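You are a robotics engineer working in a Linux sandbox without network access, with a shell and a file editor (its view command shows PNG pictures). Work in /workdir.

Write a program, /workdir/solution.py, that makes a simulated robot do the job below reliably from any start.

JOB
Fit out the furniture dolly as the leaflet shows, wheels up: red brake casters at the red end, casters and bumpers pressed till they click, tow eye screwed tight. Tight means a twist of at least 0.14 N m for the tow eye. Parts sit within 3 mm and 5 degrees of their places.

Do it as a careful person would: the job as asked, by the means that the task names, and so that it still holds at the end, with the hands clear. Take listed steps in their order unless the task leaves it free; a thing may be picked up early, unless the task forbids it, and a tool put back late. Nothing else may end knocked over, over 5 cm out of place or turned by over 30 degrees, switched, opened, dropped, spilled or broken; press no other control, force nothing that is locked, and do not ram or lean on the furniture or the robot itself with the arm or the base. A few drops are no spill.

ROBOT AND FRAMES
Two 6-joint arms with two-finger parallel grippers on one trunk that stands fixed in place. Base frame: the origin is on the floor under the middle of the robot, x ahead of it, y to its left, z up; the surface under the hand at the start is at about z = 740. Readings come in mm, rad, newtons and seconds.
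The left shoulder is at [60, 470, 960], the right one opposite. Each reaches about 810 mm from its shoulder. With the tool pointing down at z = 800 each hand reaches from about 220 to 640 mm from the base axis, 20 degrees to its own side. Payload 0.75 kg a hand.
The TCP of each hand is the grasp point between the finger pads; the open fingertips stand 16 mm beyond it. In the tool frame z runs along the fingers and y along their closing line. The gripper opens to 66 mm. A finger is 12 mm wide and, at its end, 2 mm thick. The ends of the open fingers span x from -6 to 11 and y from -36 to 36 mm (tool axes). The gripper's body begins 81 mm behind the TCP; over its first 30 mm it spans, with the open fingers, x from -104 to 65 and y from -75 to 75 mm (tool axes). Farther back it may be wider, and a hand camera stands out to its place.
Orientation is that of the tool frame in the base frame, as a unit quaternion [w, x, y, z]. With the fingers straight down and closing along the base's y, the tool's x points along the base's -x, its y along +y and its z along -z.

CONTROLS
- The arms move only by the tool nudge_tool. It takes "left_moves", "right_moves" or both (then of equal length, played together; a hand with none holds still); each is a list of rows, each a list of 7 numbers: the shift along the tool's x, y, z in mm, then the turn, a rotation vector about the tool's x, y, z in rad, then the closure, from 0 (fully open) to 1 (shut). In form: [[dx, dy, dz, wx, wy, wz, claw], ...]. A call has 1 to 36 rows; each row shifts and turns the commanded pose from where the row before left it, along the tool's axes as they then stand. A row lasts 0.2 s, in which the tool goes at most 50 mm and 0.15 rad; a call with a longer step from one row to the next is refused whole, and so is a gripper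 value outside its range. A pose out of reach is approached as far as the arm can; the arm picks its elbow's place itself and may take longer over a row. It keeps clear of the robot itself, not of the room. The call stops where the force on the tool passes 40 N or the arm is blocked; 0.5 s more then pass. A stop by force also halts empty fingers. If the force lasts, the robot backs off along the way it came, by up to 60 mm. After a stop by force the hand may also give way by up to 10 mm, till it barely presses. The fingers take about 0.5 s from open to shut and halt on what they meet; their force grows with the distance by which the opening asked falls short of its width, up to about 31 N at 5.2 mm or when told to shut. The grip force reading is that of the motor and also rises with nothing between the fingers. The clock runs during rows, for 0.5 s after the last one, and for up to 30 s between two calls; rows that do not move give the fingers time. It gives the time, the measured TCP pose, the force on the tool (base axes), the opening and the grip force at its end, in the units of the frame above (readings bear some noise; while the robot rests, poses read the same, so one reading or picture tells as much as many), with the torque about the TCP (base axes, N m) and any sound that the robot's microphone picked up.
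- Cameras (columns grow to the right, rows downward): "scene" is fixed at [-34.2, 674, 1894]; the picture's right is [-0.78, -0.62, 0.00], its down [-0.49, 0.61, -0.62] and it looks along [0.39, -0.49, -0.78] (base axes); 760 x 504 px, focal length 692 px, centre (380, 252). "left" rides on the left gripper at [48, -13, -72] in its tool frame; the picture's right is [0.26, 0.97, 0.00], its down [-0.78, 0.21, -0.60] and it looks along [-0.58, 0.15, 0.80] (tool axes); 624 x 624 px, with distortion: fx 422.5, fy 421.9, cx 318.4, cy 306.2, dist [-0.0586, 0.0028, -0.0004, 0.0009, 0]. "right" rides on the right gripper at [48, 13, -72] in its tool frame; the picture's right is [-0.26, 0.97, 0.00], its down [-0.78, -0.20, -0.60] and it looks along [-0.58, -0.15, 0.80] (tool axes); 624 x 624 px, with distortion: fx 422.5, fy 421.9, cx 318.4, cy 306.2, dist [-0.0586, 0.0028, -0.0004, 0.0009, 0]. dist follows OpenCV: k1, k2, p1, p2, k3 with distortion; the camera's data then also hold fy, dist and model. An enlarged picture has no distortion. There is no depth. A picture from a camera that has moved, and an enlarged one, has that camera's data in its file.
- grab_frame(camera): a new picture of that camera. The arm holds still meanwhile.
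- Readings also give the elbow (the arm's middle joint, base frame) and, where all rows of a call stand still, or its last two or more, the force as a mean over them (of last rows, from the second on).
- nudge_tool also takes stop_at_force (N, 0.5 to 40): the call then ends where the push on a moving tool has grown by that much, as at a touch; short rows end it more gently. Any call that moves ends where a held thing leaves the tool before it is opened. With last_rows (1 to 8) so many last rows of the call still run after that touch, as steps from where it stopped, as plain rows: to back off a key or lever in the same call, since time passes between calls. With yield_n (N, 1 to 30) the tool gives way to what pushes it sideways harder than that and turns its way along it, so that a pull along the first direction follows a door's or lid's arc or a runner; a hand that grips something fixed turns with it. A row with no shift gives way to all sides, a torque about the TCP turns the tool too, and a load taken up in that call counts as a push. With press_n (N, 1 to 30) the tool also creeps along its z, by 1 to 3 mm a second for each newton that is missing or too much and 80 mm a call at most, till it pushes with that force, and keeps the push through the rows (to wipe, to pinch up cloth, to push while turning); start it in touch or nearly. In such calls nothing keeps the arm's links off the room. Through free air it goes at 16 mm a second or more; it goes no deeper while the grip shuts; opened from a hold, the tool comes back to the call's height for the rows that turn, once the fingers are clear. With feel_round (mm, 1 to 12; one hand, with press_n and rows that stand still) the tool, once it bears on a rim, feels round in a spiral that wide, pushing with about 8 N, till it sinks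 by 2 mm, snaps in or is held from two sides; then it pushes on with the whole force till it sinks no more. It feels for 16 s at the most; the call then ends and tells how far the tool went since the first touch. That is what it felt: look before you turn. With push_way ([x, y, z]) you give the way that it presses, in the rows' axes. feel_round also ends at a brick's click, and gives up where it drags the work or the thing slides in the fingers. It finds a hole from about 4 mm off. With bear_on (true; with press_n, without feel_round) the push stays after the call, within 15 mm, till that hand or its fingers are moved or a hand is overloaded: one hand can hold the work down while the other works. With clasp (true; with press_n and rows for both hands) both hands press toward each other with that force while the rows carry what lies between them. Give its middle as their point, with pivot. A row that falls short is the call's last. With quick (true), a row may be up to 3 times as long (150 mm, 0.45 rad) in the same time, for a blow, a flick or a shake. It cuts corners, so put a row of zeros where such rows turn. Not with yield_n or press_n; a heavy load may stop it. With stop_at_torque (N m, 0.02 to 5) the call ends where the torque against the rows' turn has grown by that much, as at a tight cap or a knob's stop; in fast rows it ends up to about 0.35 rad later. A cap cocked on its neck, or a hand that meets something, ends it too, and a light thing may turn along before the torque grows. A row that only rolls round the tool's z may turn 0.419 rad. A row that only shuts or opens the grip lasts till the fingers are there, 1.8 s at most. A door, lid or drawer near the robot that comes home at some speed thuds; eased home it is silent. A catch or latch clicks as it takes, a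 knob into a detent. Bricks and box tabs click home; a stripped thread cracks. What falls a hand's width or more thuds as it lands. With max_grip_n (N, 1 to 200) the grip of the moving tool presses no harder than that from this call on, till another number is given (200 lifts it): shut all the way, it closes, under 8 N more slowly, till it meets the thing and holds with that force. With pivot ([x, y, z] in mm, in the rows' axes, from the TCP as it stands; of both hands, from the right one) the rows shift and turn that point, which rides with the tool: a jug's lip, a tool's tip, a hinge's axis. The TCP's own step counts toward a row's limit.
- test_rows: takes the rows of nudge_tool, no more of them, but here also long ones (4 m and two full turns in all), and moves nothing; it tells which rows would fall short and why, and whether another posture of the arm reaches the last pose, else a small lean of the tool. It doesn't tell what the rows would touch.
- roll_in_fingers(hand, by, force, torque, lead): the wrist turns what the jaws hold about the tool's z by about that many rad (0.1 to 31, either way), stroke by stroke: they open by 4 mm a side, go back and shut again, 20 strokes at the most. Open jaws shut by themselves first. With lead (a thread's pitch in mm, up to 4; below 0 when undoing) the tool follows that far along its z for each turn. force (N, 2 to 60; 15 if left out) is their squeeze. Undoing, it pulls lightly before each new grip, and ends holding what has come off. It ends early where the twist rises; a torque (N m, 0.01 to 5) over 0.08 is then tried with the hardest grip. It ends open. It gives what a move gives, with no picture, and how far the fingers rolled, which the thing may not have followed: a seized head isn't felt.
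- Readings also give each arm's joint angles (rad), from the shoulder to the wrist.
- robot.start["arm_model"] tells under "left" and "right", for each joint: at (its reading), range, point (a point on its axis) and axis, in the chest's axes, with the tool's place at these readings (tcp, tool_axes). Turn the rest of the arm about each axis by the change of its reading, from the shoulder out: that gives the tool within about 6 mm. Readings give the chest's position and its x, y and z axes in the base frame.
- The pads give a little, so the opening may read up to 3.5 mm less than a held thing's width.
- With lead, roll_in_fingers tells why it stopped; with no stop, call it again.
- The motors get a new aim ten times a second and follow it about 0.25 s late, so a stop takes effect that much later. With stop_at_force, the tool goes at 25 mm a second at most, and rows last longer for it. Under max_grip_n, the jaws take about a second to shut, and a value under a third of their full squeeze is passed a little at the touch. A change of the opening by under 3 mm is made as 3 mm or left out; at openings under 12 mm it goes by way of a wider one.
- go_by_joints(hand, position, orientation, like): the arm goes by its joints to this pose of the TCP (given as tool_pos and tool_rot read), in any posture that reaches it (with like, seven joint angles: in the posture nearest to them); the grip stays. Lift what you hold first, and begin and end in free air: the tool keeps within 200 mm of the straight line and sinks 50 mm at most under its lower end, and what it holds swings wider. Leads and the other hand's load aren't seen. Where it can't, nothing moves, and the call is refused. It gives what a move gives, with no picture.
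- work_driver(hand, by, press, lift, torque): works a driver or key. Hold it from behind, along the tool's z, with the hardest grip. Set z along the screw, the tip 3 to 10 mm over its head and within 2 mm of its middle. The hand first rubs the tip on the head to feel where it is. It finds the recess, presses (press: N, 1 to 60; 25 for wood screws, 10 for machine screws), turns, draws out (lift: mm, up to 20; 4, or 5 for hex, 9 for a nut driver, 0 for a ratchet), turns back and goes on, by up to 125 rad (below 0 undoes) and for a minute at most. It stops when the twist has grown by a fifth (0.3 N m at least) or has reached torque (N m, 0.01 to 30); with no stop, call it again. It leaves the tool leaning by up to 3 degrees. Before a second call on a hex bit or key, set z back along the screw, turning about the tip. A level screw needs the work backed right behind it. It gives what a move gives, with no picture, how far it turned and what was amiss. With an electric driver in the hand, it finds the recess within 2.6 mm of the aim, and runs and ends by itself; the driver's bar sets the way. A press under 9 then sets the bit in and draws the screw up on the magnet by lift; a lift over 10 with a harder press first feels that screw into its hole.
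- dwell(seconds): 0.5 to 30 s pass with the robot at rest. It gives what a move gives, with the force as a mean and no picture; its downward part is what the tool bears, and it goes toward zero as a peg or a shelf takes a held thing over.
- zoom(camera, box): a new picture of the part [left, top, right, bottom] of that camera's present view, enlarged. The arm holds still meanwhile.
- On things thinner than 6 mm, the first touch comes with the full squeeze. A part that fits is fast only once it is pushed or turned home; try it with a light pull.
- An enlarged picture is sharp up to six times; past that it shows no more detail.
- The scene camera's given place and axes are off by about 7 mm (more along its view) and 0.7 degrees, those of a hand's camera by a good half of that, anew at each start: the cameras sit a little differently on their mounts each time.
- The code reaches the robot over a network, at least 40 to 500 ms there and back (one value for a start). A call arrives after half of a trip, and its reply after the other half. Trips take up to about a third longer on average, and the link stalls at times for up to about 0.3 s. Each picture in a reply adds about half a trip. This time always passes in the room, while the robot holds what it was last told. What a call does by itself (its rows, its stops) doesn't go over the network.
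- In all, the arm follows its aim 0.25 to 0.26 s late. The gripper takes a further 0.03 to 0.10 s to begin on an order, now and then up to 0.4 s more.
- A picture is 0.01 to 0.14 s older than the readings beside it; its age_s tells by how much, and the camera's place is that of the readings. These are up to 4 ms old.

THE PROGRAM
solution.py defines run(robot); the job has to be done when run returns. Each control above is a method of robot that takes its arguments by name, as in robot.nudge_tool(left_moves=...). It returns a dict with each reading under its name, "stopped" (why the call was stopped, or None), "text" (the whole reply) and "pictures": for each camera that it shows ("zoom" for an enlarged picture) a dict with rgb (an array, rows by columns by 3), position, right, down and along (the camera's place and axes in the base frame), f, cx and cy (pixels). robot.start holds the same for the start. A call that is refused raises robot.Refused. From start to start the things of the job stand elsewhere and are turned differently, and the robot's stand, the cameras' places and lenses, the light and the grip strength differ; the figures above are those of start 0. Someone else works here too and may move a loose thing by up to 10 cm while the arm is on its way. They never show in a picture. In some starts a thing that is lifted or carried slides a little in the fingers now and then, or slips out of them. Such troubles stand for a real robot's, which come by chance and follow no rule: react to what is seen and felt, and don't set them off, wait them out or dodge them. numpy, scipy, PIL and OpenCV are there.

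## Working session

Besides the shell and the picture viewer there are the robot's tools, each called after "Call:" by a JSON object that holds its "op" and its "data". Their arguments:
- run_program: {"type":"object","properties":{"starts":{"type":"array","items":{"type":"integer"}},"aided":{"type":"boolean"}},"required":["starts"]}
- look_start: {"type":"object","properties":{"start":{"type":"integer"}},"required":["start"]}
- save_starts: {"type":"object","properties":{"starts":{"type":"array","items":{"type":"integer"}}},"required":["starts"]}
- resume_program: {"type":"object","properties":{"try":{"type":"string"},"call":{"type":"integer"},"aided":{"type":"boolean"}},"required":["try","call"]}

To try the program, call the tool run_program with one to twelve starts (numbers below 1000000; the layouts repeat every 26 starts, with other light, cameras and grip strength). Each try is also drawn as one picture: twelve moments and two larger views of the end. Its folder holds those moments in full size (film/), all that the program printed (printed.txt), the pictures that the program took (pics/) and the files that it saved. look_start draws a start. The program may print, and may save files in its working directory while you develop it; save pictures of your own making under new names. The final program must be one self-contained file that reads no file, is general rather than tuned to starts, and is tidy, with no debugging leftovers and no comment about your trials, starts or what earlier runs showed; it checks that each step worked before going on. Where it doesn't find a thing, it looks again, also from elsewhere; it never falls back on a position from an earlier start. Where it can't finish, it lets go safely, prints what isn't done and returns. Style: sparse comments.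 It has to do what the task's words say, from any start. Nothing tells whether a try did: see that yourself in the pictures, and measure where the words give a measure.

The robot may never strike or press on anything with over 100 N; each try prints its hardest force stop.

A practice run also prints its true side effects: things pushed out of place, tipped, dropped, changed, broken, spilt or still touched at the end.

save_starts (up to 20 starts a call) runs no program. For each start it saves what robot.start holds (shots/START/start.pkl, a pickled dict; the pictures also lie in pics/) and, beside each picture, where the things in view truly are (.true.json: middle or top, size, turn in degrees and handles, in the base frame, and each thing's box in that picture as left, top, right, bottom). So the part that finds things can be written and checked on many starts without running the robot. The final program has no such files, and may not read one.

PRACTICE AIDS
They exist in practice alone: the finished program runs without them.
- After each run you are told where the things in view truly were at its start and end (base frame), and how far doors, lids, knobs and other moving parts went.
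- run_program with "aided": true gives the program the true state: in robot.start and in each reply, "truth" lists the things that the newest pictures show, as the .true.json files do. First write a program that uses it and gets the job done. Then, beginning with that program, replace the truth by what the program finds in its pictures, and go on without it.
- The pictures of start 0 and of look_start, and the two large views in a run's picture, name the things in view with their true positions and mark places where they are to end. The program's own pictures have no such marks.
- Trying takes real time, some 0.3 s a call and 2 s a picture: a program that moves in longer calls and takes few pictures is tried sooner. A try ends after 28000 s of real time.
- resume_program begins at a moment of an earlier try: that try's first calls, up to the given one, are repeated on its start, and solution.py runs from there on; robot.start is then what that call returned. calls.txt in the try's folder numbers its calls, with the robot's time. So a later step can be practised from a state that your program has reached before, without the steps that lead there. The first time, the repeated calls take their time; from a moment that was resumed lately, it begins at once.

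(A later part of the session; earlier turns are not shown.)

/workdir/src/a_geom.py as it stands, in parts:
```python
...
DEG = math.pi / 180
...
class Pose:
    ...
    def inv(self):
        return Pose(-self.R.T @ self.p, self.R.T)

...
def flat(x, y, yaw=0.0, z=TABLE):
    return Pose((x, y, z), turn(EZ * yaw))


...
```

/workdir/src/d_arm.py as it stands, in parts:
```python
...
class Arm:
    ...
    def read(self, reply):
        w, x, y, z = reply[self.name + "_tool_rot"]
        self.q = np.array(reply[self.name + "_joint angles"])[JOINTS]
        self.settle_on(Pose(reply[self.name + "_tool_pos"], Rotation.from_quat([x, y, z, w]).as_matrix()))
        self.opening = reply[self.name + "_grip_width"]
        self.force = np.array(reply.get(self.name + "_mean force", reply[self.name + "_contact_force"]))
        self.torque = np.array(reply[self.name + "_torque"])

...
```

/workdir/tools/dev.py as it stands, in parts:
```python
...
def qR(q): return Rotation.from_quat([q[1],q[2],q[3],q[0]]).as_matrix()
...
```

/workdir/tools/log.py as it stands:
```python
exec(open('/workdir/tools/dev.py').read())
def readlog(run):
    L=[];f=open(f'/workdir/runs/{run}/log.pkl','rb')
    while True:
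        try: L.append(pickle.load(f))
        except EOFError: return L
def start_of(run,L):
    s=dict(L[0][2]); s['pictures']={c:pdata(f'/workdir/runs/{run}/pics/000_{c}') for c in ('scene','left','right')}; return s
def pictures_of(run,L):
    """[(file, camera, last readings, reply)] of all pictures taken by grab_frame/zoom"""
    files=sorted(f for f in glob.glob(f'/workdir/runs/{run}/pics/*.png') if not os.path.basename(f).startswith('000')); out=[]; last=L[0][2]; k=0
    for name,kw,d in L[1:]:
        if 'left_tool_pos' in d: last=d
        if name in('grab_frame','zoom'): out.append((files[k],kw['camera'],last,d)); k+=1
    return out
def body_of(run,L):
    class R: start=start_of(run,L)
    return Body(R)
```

View /tmp/a.png

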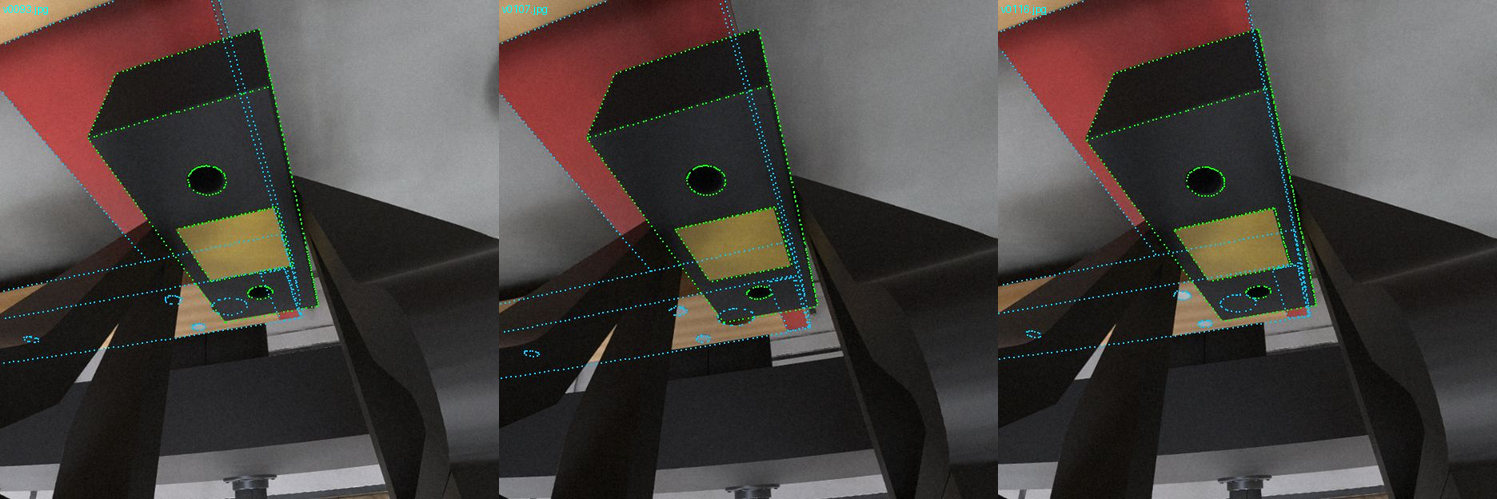

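```bash
cd /workdir; cat > tools/tr.py <<'E'
exec(open('/workdir/tools/log.py').read())
# tr.py run name first last : truth of a part relative to the frame, and forces
L=readlog(sys.argv[1]); name=sys.argv[2]; F=None
for n in range(int(sys.argv[3]),int(sys.argv[4])+1):
    c,k,d=L[n]
    if c=='nudge_tool':
        h='left' if 'left_moves' in k else 'right'; m=np.array(k[h+'_moves'])
        print(n,len(m),'F',np.round(d[h+'_contact_force']),'pos',d[h+'_tool_pos'],'cmd',np.round(qR(d[h+'_tool_rot'])@m[:,:3].sum(0),1))
    elif d.get('truth'):
        F=([t for t in d['truth'] if t['name']=='dolly frame']+[F])[0]; P=flat(*F['centre'][:2],F['yaw']*DEG)
        print(n,'frame',F['centre'],F['yaw'],[(np.round(P.inv()@t['centre'],1).tolist(),t['yaw'],t.get('tilt')) for t in d['truth'] if name in t['name']])
E
python3 tools/tr.py 013_start12 bumper 90 117 | cut -c1-170; grep -n "fill\|!!\|_home =\|_in =\|tighten =" runs/013_start12/trace.txt | cut -c1-130 | tail -n +4 | head -40
```

```text
90 frame [370.0, 11.0, 760.0] -89.0 [([-152.0, 0.7, 35.0], -89.0, 0), ([237.8, -72.2, 46.0], -11.0, 1)]
91 36 F [-8. -6.  0.] pos [337.2, -180.7, 823.2] cmd [-13.3  41.5  21.8]
92 35 F [2. 1. 2.] pos [375.5, -139.9, 814.8] cmd [-18.7  33.3   7.2]
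93 frame [370.0, 11.0, 760.0] -89.0 [([-152.0, 0.7, 35.0], -89.0, 0), ([154.0, 1.3, 59.0], -89.0, 1)]
94 2 F [-8. -7.  1.] pos [373.1, -137.7, 812.4] cmd [-1.1  4.6  0.2]
95 2 F [3. 1. 1.] pos [374.8, -135.7, 811.5] cmd [ 0.6  2.1 -0.1]
96 2 F [-1. -1.  1.] pos [373.6, -136.4, 811.6] cmd [-2.  -1.5  0.5]
97 2 F [1. 0. 1.] pos [373.4, -136.4, 811.4] cmd [ 1.9  1.5 -0.5]
98 2 F [ 0. -1.  1.] pos [374.1, -136.0, 811.1] cmd [ 1.2 -0.5 -0.3]
99 frame [370.0, 11.0, 760.0] -89.0 [([-152.0, 0.7, 35.0], -89.0, 0), ([150.0, 0.4, 55.0], -89.0, 1)]
100 2 F [-7. -6.  0.] pos [373.5, -135.3, 811.3] cmd [1.  1.2 2.1]
101 2 F [3. 2. 2.] pos [376.2, -133.8, 810.3] cmd [ 0.4 -0.1 -3.3]
102 2 F [0. 0. 1.] pos [373.7, -135.0, 809.0] cmd [-3.7 -3.  -0.7]
103 2 F [2. 2. 0.] pos [373.8, -135.9, 808.6] cmd [ 0.3 -0.5 -0.1]
104 frame [370.0, 11.0, 760.0] -89.0 [([-152.0, 0.7, 35.0], -89.0, 0), ([149.0, 0.4, 52.0], -88.0, 0)]
105 2 F [-2. -1.  1.] pos [369.6, -139.4, 809.2] cmd [-2.9 -2.9  0.8]
106 2 F [3. 1. 4.] pos [373.6, -135.9, 808.1] cmd [ 4.8  5.6 -0.9]
107 frame [370.0, 11.0, 760.0] -89.0 [([-152.0, 0.7, 35.0], -89.0, 0), ([150.0, 0.4, 52.0], -89.0, 1)]
108 2 F [-3. -2. -0.] pos [369.7, -138.4, 809.1] cmd [-4.7 -3.6  1.4]
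109 2 F [ 1. -0.  5.] pos [373.5, -136.2, 808.0] cmd [ 5.4  3.9 -1.2]
110 2 F [-1. -2.  4.] pos [373.7, -136.3, 807.9] cmd [ 0.4  0.3 -0.1]
111 2 F [-2. -2.  3.] pos [373.8, -136.3, 807.8] cmd [-0.3  0.4  0.1]
112 2 F [4. 0. 6.] pos [374.1, -136.7, 807.1] cmd [-0.3  0.5  0.1]
113 4 F [-14. -18.  21.] pos [374.3, -135.9, 806.6] cmd [  1.9   2.2 -13.4]
114 4 F [-4. -9. 26.] pos [374.2, -135.9, 806.2] cmd [-5.8 -3.9 -6.6]
115 2 F [ 2.  2. -5.] pos [373.9, -131.9, 815.0] cmd [ 6.8  6.9 43.5]
116 frame [370.0, 11.0, 760.0] -89.0 [([-152.0, 0.7, 35.0], -89.0, 0), ([145.0, 0.5, 58.0], -88.0, 0)]
117 2 F [10.  8. -4.] pos [376.2, -132.2, 814.2] cmd [ 1.4 -3.7 -3.1]
102:  79  209  === fill bumper cpu 45
225: 271  462  press_home = False
226: 271  462  === fill bumper cpu 53
341: 462  698   !! Trouble enter the bumper does not go into its hole
346: 471  725  === fill bumper cpu 61
384: 511  788  press_home = True
385: 511  788  === fill eye cpu 63
407: 526  819  !! Slid screw_in 
425: 545  847   !! Slid stand_in 
440: 562  871   stand_in = (284,144,40|90/0)
448: 567  884  !! Trouble take the eye is not between the fingers
450: 569  887  === fill eye cpu 68
459: 574  903  !! Trouble take the eye is not between the fingers
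461: 576  906  === fill eye cpu 69
496: 613  980   tighten = False
497: 613  980  screw_in = False
498: 613  980  === fill eye cpu 71
504: 615  985  !! Trouble take the eye is not where it was
506: 617  990  === fill eye cpu 73
546: 646 1079  !! Trouble take the eye cannot be reached
548: 648 1083  === fill eye cpu 99
578: 650 1091  !! Trouble take the eye cannot be reached
580: 652 1096  === fill eye cpu 106
610: 654 1104  !! Trouble take the eye cannot be reached
612: 656 1109  === fill eye cpu 113
641: 658 1116  !! Trouble take the eye is not where it was
643: 660 1121  === fill eye cpu 120
687: 702 1236  !! Trouble take the eye cannot be reached
689: 704 1241  === fill eye cpu 152
719: 706 1249  !! Trouble take the eye is not where it was
```

```bash
cd /workdir; ls; wc -l src/*.py; ls runs
```

```text
__pycache__
exp
pics
runs
shots
solution.py
src
start0
tools
   159 src/a_geom.py
   250 src/b_model.py
    86 src/c_parts.py
   167 src/d_arm.py
   199 src/e_body.py
   174 src/f_search.py
   226 src/g_world.py
   334 src/h_plan.py
   268 src/i_eyes.py
   319 src/j_hands.py
   150 src/k_job.py
  2332 total
002_start0
003_start12
004_start12
005_start12
006_start12
007_start12
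007_start9
008_start12
009_start12
010_start12
011_start12
012_start0
012_start1
012_start10
012_start11
012_start2
012_start3
012_start4
012_start5
012_start6
012_start7
012_start8
012_start9
013_start1
013_start12
```

```bash
cd /workdir; cat src/a_geom.py src/b_model.py src/c_parts.py
```

```text
import contextlib
import functools
import itertools
import math

import cv2
import numpy as np
from scipy import ndimage
from scipy.spatial import ConvexHull
from scipy.spatial.transform import Rotation

HANDS = ("left", "right")
TABLE = 740.0
EX, EY, EZ = np.eye(3)
DEG = math.pi / 180


# ---------------------------------------------------------------- geometry

def vec(*values):
    return np.array(values, float)


def norm(v):
    return float(np.linalg.norm(v))


def unit(v):
    v = np.asarray(v, float)
    return v / np.maximum(np.linalg.norm(v, axis=-1, keepdims=True), 1e-12)


def wrap(angle):
    return (angle + math.pi) % (2 * math.pi) - math.pi


def turn(v):
    return cv2.Rodrigues(np.asarray(v, float).reshape(3, 1))[0]


def turns(axis, angles):
    K, angles = np.cross(np.eye(3), axis), np.asarray(angles)[..., None, None]
    return np.eye(3) + np.sin(angles) * K + (1 - np.cos(angles)) * (K @ K)


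def rotvec(R):
    return Rotation.from_matrix(R).as_rotvec()


def heading(v):
    return math.atan2(v[1], v[0])


def swing(a, b):
    """The shortest rotation that takes direction a to direction b."""
    axis = np.cross(a, b)
    return turn(unit(axis) * math.atan2(norm(axis), np.dot(a, b)))


def tilt_of(R):
    """The angle between a pose's z and straight up."""
    return np.arccos(np.clip(R[..., 2, 2], -1, 1))


class Pose:
    def __init__(self, p=(0, 0, 0), R=None):
        self.p = np.array(p, float)
        self.R = np.eye(3) if R is None else np.array(R, float)

    def __matmul__(self, other):
        if isinstance(other, Pose):
            return Pose(self.p + self.R @ other.p, self.R @ other.R)
        return np.asarray(other, float) @ self.R.T + self.p

    def inv(self):
        return Pose(-self.R.T @ self.p, self.R.T)

    def moved(self, shift):
        return Pose(self.p + shift, self.R)

    def turned(self, R, about=None):
        about = self.p if about is None else about
        return Pose(about + R @ (self.p - about), R @ self.R)

    def toward(self, other, share):
        step = turn(rotvec(other.R @ self.R.T) * share)
        return Pose(self.p + share * (other.p - self.p), step @ self.R)

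    @property
    def yaw(self):
        return heading(self.R[:, 0])


def flat(x, y, yaw=0.0, z=TABLE):
    return Pose((x, y, z), turn(EZ * yaw))


class Picture:
    """A camera picture with its lens and the camera's pose as given."""

    def __init__(self, data):
        self.rgb = np.asarray(data["rgb"])[..., :3].astype(np.float32)
        u, _, v = np.linalg.svd(np.array([data["right"], data["down"], data["along"]], float).T)
        self.given = Pose(data["position"], u @ v)
        self.pose = self.given
        self.f = vec(data["f"], data.get("fy", data["f"]))
        self.centre = vec(data["cx"], data["cy"]) - 0.5
        self.dist = np.array(data.get("dist", np.zeros(5)), float)
        self.size = vec(self.rgb.shape[1], self.rgb.shape[0])
        self.hidden = np.zeros(self.rgb.shape[:2], bool)
        self.blurs = {}

    def pixels(self, points):
        """Pixels of points given in the camera's own axes."""
        depth = np.maximum(points[..., 2], 1.0)
        x, y = np.clip(points[..., 0] / depth, -2, 2), np.clip(points[..., 1] / depth, -2, 2)
        r = np.minimum(x * x + y * y, 2.5)
        k1, k2, p1, p2, k3 = self.dist
        gain = 1 + r * (k1 + r * (k2 + r * k3))
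        xy = np.stack([x * gain + 2 * p1 * x * y + p2 * (r + 2 * x * x),
                       y * gain + 2 * p2 * x * y + p1 * (r + 2 * y * y)], -1)
        return xy * self.f + self.centre

    def project(self, points):
        return self.pixels(self.pose.inv() @ points)

    def rays(self, pixels):
        """Directions of pixels in the camera's own axes."""
        want = np.asarray(pixels, float)
        ray = np.concatenate([(want - self.centre) / self.f, np.ones(want.shape[:-1] + (1,))], -1)
        for _ in range(4 if self.dist.any() else 0):
            ray[..., :2] += (want - self.pixels(ray)) / self.f
        return ray

    def on_level(self, pixels, z):
        ray = self.rays(pixels) @ self.pose.R.T
        return self.pose.p + ray * ((z - self.pose.p[2]) / np.minimum(ray[..., 2:], -1e-3))

    def shows(self, pixels, margin=3):
        inside = np.all((pixels >= margin) & (pixels <= self.size - 1 - margin), -1)
        at = np.clip(np.rint(pixels), 0, self.size - 1).astype(int)
        return inside & ~self.hidden[at[..., 1], at[..., 0]]

    def blurred(self, sigma):
        if sigma not in self.blurs:
            self.blurs[sigma] = cv2.GaussianBlur(self.rgb, (0, 0), sigma)
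        return self.blurs[sigma]

    def colours(self, pixels, sigma=0.7):
        return sample(self.blurred(sigma), pixels)


def sample(image, pixels):
    at = np.asarray(pixels, np.float32)
    count = at.size // 2
    grid = np.zeros((-(-max(count, 1) // 512) * 512, 2), np.float32)
    grid[:count] = at.reshape(-1, 2)
    out = cv2.remap(image, grid.reshape(-1, 512, 2), None, cv2.INTER_LINEAR, borderMode=cv2.BORDER_REPLICATE)
    return out.reshape((-1,) + image.shape[2:])[:count].reshape(at.shape[:-1] + image.shape[2:])


# ---------------------------------------------------------------- shapes

PAINT = {"table": (140, 140, 140), "wood": (206, 167, 121), "red": (185, 73, 71), "hole": (39, 26, 15),
         "white": (238, 236, 232), "black": (58, 58, 61), "void": (14, 14, 14), "yellow": (229, 193, 67),
         "grey": (110, 112, 117), "hub": (54, 54, 55), "block": (146, 114, 91), "screw": (195, 196, 199),
         "steel": (140, 133, 127), "brass": (180, 150, 70), "bore": (103, 99, 94), "finger": (26, 26, 28),
         "tray": (82, 83, 89)}
PAINT_INDEX = {name: i for i, name in enumerate(PAINT)}
COLOURS = np.array(list(PAINT.values()), float)
DARK = [PAINT_INDEX[name] for name in ("hole", "black", "void", "finger", "hub")]
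SHINY = [PAINT_INDEX[name] for name in ("steel", "brass")]


def shaded(paint, normal):
    return COLOURS[paint] * (0.6 + 0.4 * np.clip(normal[..., 2:], 0, 1))


class Solid:
    """A convex body of one colour."""

    def __init__(self, points, paint, used=True):
        points = np.asarray(points, float)
        hull = ConvexHull(points)
        self.paint, self.used = PAINT_INDEX[paint], used
        self.corners = points[hull.vertices]
        self.planes = hull.equations[np.unique(hull.equations.round(5), axis=0, return_index=True)[1]]
        self.centre = (points.min(0) + points.max(0)) / 2
        self.radius = np.linalg.norm(points - self.centre, axis=1).max() + 0.1
        face, corner = np.nonzero(hull.neighbors > np.arange(len(hull.neighbors))[:, None])
        sides = np.stack([hull.equations[face], hull.equations[hull.neighbors[face, corner]]], 1)
        ends = np.stack([points[hull.simplices[face, (corner + k) % 3]] for k in (1, 2)], 1)
        bend = np.sum(sides[:, 0, :3] * sides[:, 1, :3], 1)
        real = bend < 0.99995
        self.sides, self.ends, self.sharp = sides[real], ends[real], bend[real] < 0.5

    def outline(self, eye):
        front = self.sides[..., :3] @ eye + self.sides[..., 3] > 0
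        return self.ends[(front[:, 0] != front[:, 1]) | (front[:, 0] & self.sharp)]

    def hit(self, eye, rays):
        """Distance along each unit ray, infinite for a miss, and the normal met."""
        slope = rays @ self.planes[:, :3].T
        slope[np.abs(slope) < 1e-9] = 1e-9
        at = -(self.planes[:, :3] @ eye + self.planes[:, 3]) / slope
        entry = np.where(slope < 0, at, -np.inf)
        first = entry.max(1)
        met = (first < np.where(slope > 0, at, np.inf).min(1)) & (first > 0)
        return np.where(met, first, np.inf), self.planes[entry.argmax(1), :3]

    def distance(self, points):
        """Roughly how far outside the points lie."""
        return (points @ self.planes[:, :3].T + self.planes[:, 3]).max(-1)


def box(xs, ys, zs, paint, used=True):
    return Solid(list(itertools.product(xs, ys, zs)), paint, used)


def lathe(profile, paint, at=(0, 0, 0), axis=EZ, sides=32, used=True):
    angles = np.arange(sides) * 2 * math.pi / sides
    grow = 2 / (1 + math.cos(math.pi / sides))
    points = [(r * grow * math.cos(a), r * grow * math.sin(a), z) for r, z in profile for a in angles]
    return Solid(Pose(at, swing(EZ, axis)) @ points, paint, used)


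def disc(radius, paint, at, axis=EZ, thick=0.06, used=True):
    return lathe([(radius, 0), (radius, thick)], paint, at, axis, 24, used)


def cast(scene, eye, rays):
    """What the rays meet first among (solids, pose) pairs: distance, paint and normal."""
    reach, paint = np.full(len(rays), np.inf), np.zeros(len(rays), int)
    normal = np.tile(EZ, (len(rays), 1))
    for solids, pose in scene:
        local_eye, local_rays = pose.inv() @ eye, rays @ pose.R
        offsets = np.array([solid.centre for solid in solids]) - local_eye
        near = (offsets @ local_rays.T) ** 2 > (np.sum(offsets ** 2, 1) - [solid.radius ** 2 for solid in solids])[:, None]
        for k in np.flatnonzero(near.any(1)):
            tried = np.flatnonzero(near[k])
            distance, met = solids[k].hit(local_eye, local_rays[tried])
            nearer = distance < reach[tried]
            won = tried[nearer]
            reach[won], paint[won], normal[won] = distance[nearer], solids[k].paint, met[nearer] @ pose.R.T
    return reach, paint, normal


# ---------------------------------------------------------------- fitting a shape to a picture

class Edges:
    """Points on the visible edges of a shape, with the change of colour expected across each."""

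    def __init__(self, picture, solids, pose, others=(), spacing=5.0, backdrop="table", margin=0):
        to_camera = picture.pose.inv() @ pose
        ends = np.concatenate([s.outline(to_camera.inv().p) for s in solids if s.used])
        length = np.linalg.norm(ends[:, 1] - ends[:, 0], axis=1)
        which = np.repeat(np.arange(len(ends)), np.ceil(length / 0.5).astype(int))
        share = (np.arange(len(which)) - np.searchsorted(which, which) + 0.5) / np.bincount(which)[which]
        way = unit(ends[which, 1] - ends[which, 0])
        points = ends[which, 0] + way * (share * length[which])[:, None]
        seen = to_camera @ points
        pixels = picture.pixels(seen)
        along = picture.pixels(to_camera @ (points + 0.5 * way)) - pixels
        run = np.cumsum(np.minimum(np.linalg.norm(along, axis=1), spacing))
        keep = (np.diff(np.floor(run / spacing), prepend=0) > 0) & (seen[:, 2] > 15)
        keep &= np.all(np.abs(seen[:, :2]) < 1.2 * seen[:, 2:], 1)
        keep &= np.all((pixels > -margin) & (pixels < picture.size + margin), 1)
        points, seen, pixels = points[keep], seen[keep], pixels[keep]
        across = unit(along[keep])[:, ::-1] * (1, -1)

        rays = [unit(seen)] + [unit(picture.rays(pixels + side * 1.3 * across)) for side in (1, -1)]
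        reach, paint, normal = cast([(solids, pose), *others], picture.pose.p, np.concatenate(rays) @ picture.pose.R.T)
        reach, paint, normal = reach.reshape(3, -1), paint.reshape(3, -1)[1:], normal.reshape(3, -1, 3)[1:]
        beyond = np.isinf(reach[1:])
        paint[beyond] = PAINT_INDEX[backdrop or "table"]
        colour = shaded(paint, normal)
        hue = unit(colour[0]) - unit(colour[1])
        dark = np.isin(paint, DARK).any(0)
        by_hue = (np.linalg.norm(hue, axis=1) > 0.1) & ~dark
        step = colour[0] - colour[1]
        probe = np.where(by_hue[:, None], unit(hue), np.sign(step.sum(1, keepdims=True) + 1e-6) * unit(np.ones(3)))
        contrast = np.sum(probe * step, 1) / (colour.mean((0, 2)) + 15)
        loose = np.isin(paint, SHINY).any(0) & ~by_hue & ~dark
        loose |= (paint == PAINT_INDEX["white"]).any(0) & ~by_hue & (contrast < 0.2)
        if backdrop is None:
            loose |= beyond.any(0) & ~dark
        loose &= paint[0] != paint[1]
        keep = (reach[0] > np.linalg.norm(seen, axis=1) - 0.4) & (loose | (contrast > 0.1))
        keep &= ~np.isin(paint, SHINY).all(0)
        if not np.isin(PAINT_INDEX["finger"], [s.paint for s in solids]):
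            keep &= (paint != PAINT_INDEX["finger"]).all(0)
        self.points, self.pixels, self.across = points[keep], pixels[keep], across[keep]
        self.probe, self.loose = probe[keep], loose[keep]
        self.contrast = np.where(loose, 0.4, np.clip(contrast, 0.15, 1.0))[keep]
        self.weight = np.where(loose, 0.4, np.where(paint[0] == paint[1], 0.4, 1.0))[keep]

    def response(self, picture, pixels, sigma, pick=slice(None)):
        """How well the picture shows each edge at these pixels (edges by places by 2); 1 is as expected."""
        reach = self.across[pick, None] * (0.6 + 0.9 * sigma)
        ahead, behind = picture.colours(pixels + reach, sigma), picture.colours(pixels - reach, sigma)
        change = ahead - behind
        value = np.where(self.loose[pick, None], np.linalg.norm(change, axis=2), np.sum(change * self.probe[pick, None], 2))
        light = ndimage.uniform_filter1d((ahead + behind).mean(2) / 2, 5, axis=1, mode="nearest") + 15
        return value / light / (0.6 * self.contrast[pick, None]) * picture.shows(pixels)


def spread(shift, tilt, spin=None, axes=None):
    """Covariance of a pose's error: a shift in mm and a turn in degrees."""
    angles = np.broadcast_to(tilt, 3) if spin is None else (tilt, tilt, spin)
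    cov = np.diag(np.r_[np.broadcast_to(shift, 3), np.array(angles) * DEG] ** 2)
    both = np.kron(np.eye(2), np.eye(3) if axes is None else axes)
    return both @ cov @ both.T


def skew(v):
    return np.cross(np.eye(3), v)


def about(cov, lever):
    """The same covariance told at a point that lies `lever` from the first."""
    move = np.eye(6)
    move[:3, 3:] = -skew(lever)
    return move @ cov @ move.T


def gap(pose, base):
    return np.r_[pose.p - base.p, rotvec(pose.R @ base.R.T)]


def stepped(pose, delta):
    return Pose(pose.p + delta[:3], turn(delta[3:]) @ pose.R)


class Fit:
    def __init__(self, pose, information=None, score=0.0, count=0):
        self.pose, self.score, self.count = pose, score, count
        self.information = np.zeros((6, 6)) if information is None else information


def pixel_slopes(picture, edges, pose):
    arms = edges.points @ pose.R.T
    moves = [np.tile(e, (len(arms), 1)) for e in np.eye(3)] + [np.cross(e, arms) for e in np.eye(3)]
    here = picture.project(arms + pose.p)
    steps = [0.05] * 3 + [0.0005] * 3
    return here, np.stack([np.sum((picture.project(arms + pose.p + m * s) - here) * edges.across, 1) / s
                           for m, s in zip(moves, steps)], 1)


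def slide(picture, solids, pose, radius, others=(), backdrop="table", best=1, points=260):
    """Turns of the line of sight, up to `radius` pixels, that lay the shape best on the picture."""
    edges = Edges(picture, solids, pose, others, 4.0, backdrop, margin=radius / 2)
    if len(edges.points) < 8:
        return []
    pick = slice(None, None, max(1, len(edges.points) // points))
    pitch = 2.0 if radius <= 24 else 3.0 if radius <= 70 else 4.0
    steps = np.arange(-math.ceil(radius / pitch), math.ceil(radius / pitch) + 1) * pitch
    shifts = np.stack(np.meshgrid(steps, steps), -1).reshape(-1, 2)
    value = np.clip(edges.response(picture, edges.pixels[pick, None] + shifts, pitch * 0.8, pick), -0.3, 0.8)
    score = (edges.weight[pick] @ value / edges.weight[pick].sum()).reshape(len(steps), -1)
    peaks = np.flatnonzero(score == ndimage.maximum_filter(score, 5))
    middle, found = edges.pixels.mean(0), []
    for i in peaks[np.argsort(-score.flat[peaks])][:best]:
        sight = unit(picture.rays(np.array([middle, middle + shifts[i]]))) @ picture.pose.R.T
        found.append((score.flat[i], swing(*sight)))
    return found


def refine(picture, solids, pose, cov, others=(), backdrop="table", prior=None, reaches=(9, 6, 4, 3, 2.5)):
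    """Least squares on the edges' offsets, held to the prior pose by its covariance."""
    prior, stiffness = prior or pose, np.linalg.inv(cov)
    fit, edges = Fit(pose), None
    for level, reach in enumerate(reaches):
        if level % 2 == 0:
            edges = Edges(picture, solids, pose, others, 4.0, backdrop)
            if len(edges.points) < 8:
                return Fit(pose)
        here, slopes = pixel_slopes(picture, edges, pose)
        offsets = np.linspace(-reach, reach, 2 * int(2 * reach) + 1)
        value = edges.response(picture, here[:, None] + offsets[:, None] * edges.across[:, None], 1.2 if reach > 4 else 0.7)
        peak = (value[:, 1:-1] >= value[:, :-2]) & (value[:, 1:-1] > value[:, 2:])
        merit = peak * np.minimum(value[:, 1:-1], 0.8 + 0.2 * value[:, 1:-1]) * np.exp(-0.7 * (offsets[1:-1] / reach) ** 2)
        at, rows = merit.argmax(1) + 1, np.arange(len(here))
        left, top, right = value[rows, at - 1], value[rows, at], value[rows, at + 1]
        offset = offsets[at] + (offsets[1] - offsets[0]) * 0.5 * np.clip((right - left) / (2 * top - left - right + 1e-9), -1, 1)
        strength = np.clip((top - 0.15) / 0.4, 0, 1) * (merit.max(1) > 0) * edges.weight
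        delta, lag = np.zeros(6), gap(pose, prior)
        for scale in (0.6 * reach, 0.4 * reach, 0.3 * reach, 0.3 * reach):
            weight = strength / (1 + ((offset - slopes @ delta) / scale) ** 2) ** 2
            information = slopes.T @ (slopes * weight[:, None]) / 1.5 ** 2
            delta = np.linalg.solve(information + stiffness, slopes.T @ (weight * offset) / 1.5 ** 2 - stiffness @ lag)
        pose = stepped(pose, delta)
        good = strength * (np.abs(offset - slopes @ delta) < 1.5)
        in_view = edges.weight * picture.shows(here)
        fit = Fit(pose, information, good.sum() / max(in_view.sum(), 8), good.sum())
    return fit


def locate(picture, solids, guesses, cov, radius, others=(), backdrop="table", tries=2):
    """The best fit of a shape near any of the guessed poses."""
    starts = [(score, guess, R) for guess in guesses
              for score, R in slide(picture, solids, guess, radius, others, backdrop, tries)]
    starts.sort(key=lambda start: -start[0])
    fits = [Fit(guesses[0])]
    for score, guess, R in starts[:tries]:
        if score > 0.6 * starts[0][0]:
            moved = Pose(guess.turned(R, picture.pose.p).p, guess.R)
            eased = cov + spread(norm(moved.p - guess.p) / 2, 0)
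            fits.append(refine(picture, solids, moved, eased, others, backdrop, guess))
    return max(fits, key=lambda fit: fit.score * min(fit.count, 40))


# ---------------------------------------------------------------- the things, in their own axes (mm)

RAIL_TOP, BAR_TOP, BLOCK_TOP = 41.0, 22.0, 34.0
FLANGE, SHANK, STEM, EYE_SHANK, RING = 10.0, 28.0, 30.0, 11.0, 22.0
SOCKETS = [vec(x, y, RAIL_TOP) for x in (-125, 125) for y in (-82.5, 82.5)]
INSERT = vec(0, -82.5, RAIL_TOP)
PIN_X, PIN_Y, PIN_HEIGHT = 152.3, 24.0, 17.0
AXLE = vec(14, 0, 43)


def frame_shape():
    solids = [disc(8, "brass", INSERT, used=False), disc(4.15, "hole", INSERT, thick=0.12)]
    for side in (-1, 1):
        solids += [box((-160, 160), (55 * side, 110 * side), (BAR_TOP, RAIL_TOP), "wood"),
                   box((90 * side, 160 * side), (-110, 110), (2, BAR_TOP), "red" if side > 0 else "wood"),
                   box((91 * side, 159 * side), (-109, 109), (0, 2), "void", used=False),
                   box((147.5, 159), (56.5 * side, 108.5 * side), (RAIL_TOP, RAIL_TOP + 0.06), "red")]
        for end in (-1, 1):
            solids += [disc(4, "screw", (101 * end, y * side, RAIL_TOP), thick=0.5) for y in (65.5, 99.5)]
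            solids.append(lathe([(3, 0), (3, PIN_HEIGHT - 4), (1.5, PIN_HEIGHT)], "steel",
                                (PIN_X * end, PIN_Y * side, BAR_TOP), sides=12, used=False))
    return solids + [disc(9.25, "hole", socket) for socket in SOCKETS]


def bushing_shape():
    return [lathe([(14, 0), (14, FLANGE)], "white"), disc(7, "bore", (0, 0, FLANGE)),
            lathe([(6.5, -SHANK), (9, 3.5 - SHANK), (9, 0)], "white")]


def bumper_shape():
    return [box((-17, 17), (-40, 40), (0, 25.8), "black"), box((-12.2, 12.2), (-12.2, 12.2), (25.8, 26), "yellow"),
            *[disc(3.9, "void", (0, y, 25.8)) for y in (-PIN_Y, PIN_Y)]]


def caster_shape(paint):
    tread = [(22.5, -9), (24.25, -8.25), (25, -6.5), (25, 6.5), (24.25, 8.25), (22.5, 9)]
    plate = [(-13.8, 12), (13.6, 12)] + [(AXLE[0] + 7.7 * math.cos(a), AXLE[2] + 7.7 * math.sin(a))
                                         for a in np.arange(5) * math.pi / 4]
    solids = [lathe(tread, paint, AXLE, EY), lathe([(15, -9.2), (15, 9.2)], "hub", AXLE, EY),
              lathe([(14, 0), (16, 2), (16, 10), (14, 12)], "steel"),
              lathe([(3.2, -STEM), (5, 6 - STEM), (5, 0)], "steel", sides=16)]
    solids += [Solid([(x, side * y, z) for x, z in plate for y in (10.8, 12.8)], "steel") for side in (-1, 1)]
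    return solids + [box((12, 40), (-10.5, 10.5), (11.7, 15.5), "red")] * (paint == "red")


def eye_shape():
    ring = [[((13.9 + 3.9 * math.cos(b)) * math.cos(a), 3.9 * math.sin(b), RING + (13.9 + 3.9 * math.cos(b)) * math.sin(a))
             for b in np.arange(12) * math.pi / 6] for a in np.arange(15) * math.pi / 7]
    return [lathe([(9.8, 0), (9.8, 3)], "steel"), lathe([(3, -EYE_SHANK), (4, 1 - EYE_SHANK), (4, 0)], "steel", sides=16),
            *[Solid(a + b, "steel") for a, b in zip(ring, ring[1:])]]


def block_shape(half, holes, radius):
    return [box((-half[0], half[0]), (-half[1], half[1]), (0, BLOCK_TOP), "block"),
            *[disc(radius, "hole", hole) for hole in holes]]


def finger_shapes(opening):
    wedge = [(8.4, -0.07, 16), (-1.6, -0.07, 16), (8.3, 1.85, 16), (-1.6, 1.85, 16),
             (22.7, 7.2, -36), (-19.9, 4.9, -36), (18.9, 24.25, -36), (-19.9, 24.25, -36)]
    return [Solid([(x, side * (opening / 2 + y), z) for x, y, z in wedge], "finger") for side in (-1, 1)]


def carriage_shapes(opening):
    steps = [(5, -36), (27, -36), (-5, -55), (42, -70), (-5, -81), (42, -81)]
    return [Solid([(x, side * (opening / 2 + y), z) for x in (-24, 24) for y, z in steps], "finger") for side in (-1, 1)]


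PALM = [box((-30, 30), (-62, 62), (-111, -81), "finger"), box((-104, -50), (-21, 21), (-140, -88), "finger"),
        box((30, 65), (-28, 28), (-100, -66), "finger"), box((-35, 35), (-35, 35), (-215, -111), "finger")]


def hand_shapes(opening):
    return finger_shapes(opening) + carriage_shapes(opening) + PALM


BUSHING_HOLES = [vec(x, y, BLOCK_TOP) for x in (-30, 30) for y in (-55, 0)]
EYE_HOLE = vec(0, 55, BLOCK_TOP)
CASTER_HOLES = [vec(x, y, BLOCK_TOP) for x in (-35, 35) for y in (-40, 40)]
SHAPES = {"frame": frame_shape(), "bushing": bushing_shape(), "bumper": bumper_shape(), "eye": eye_shape(),
          "plain caster": caster_shape("grey"), "brake caster": caster_shape("red"),
          "bushing block": block_shape((55, 80), BUSHING_HOLES, 9.8),
          "caster block": block_shape((60, 70), CASTER_HOLES, 6.2),
          "tray": [box((-64, 64), (-49, 49), (0, 28), "tray")]}
```

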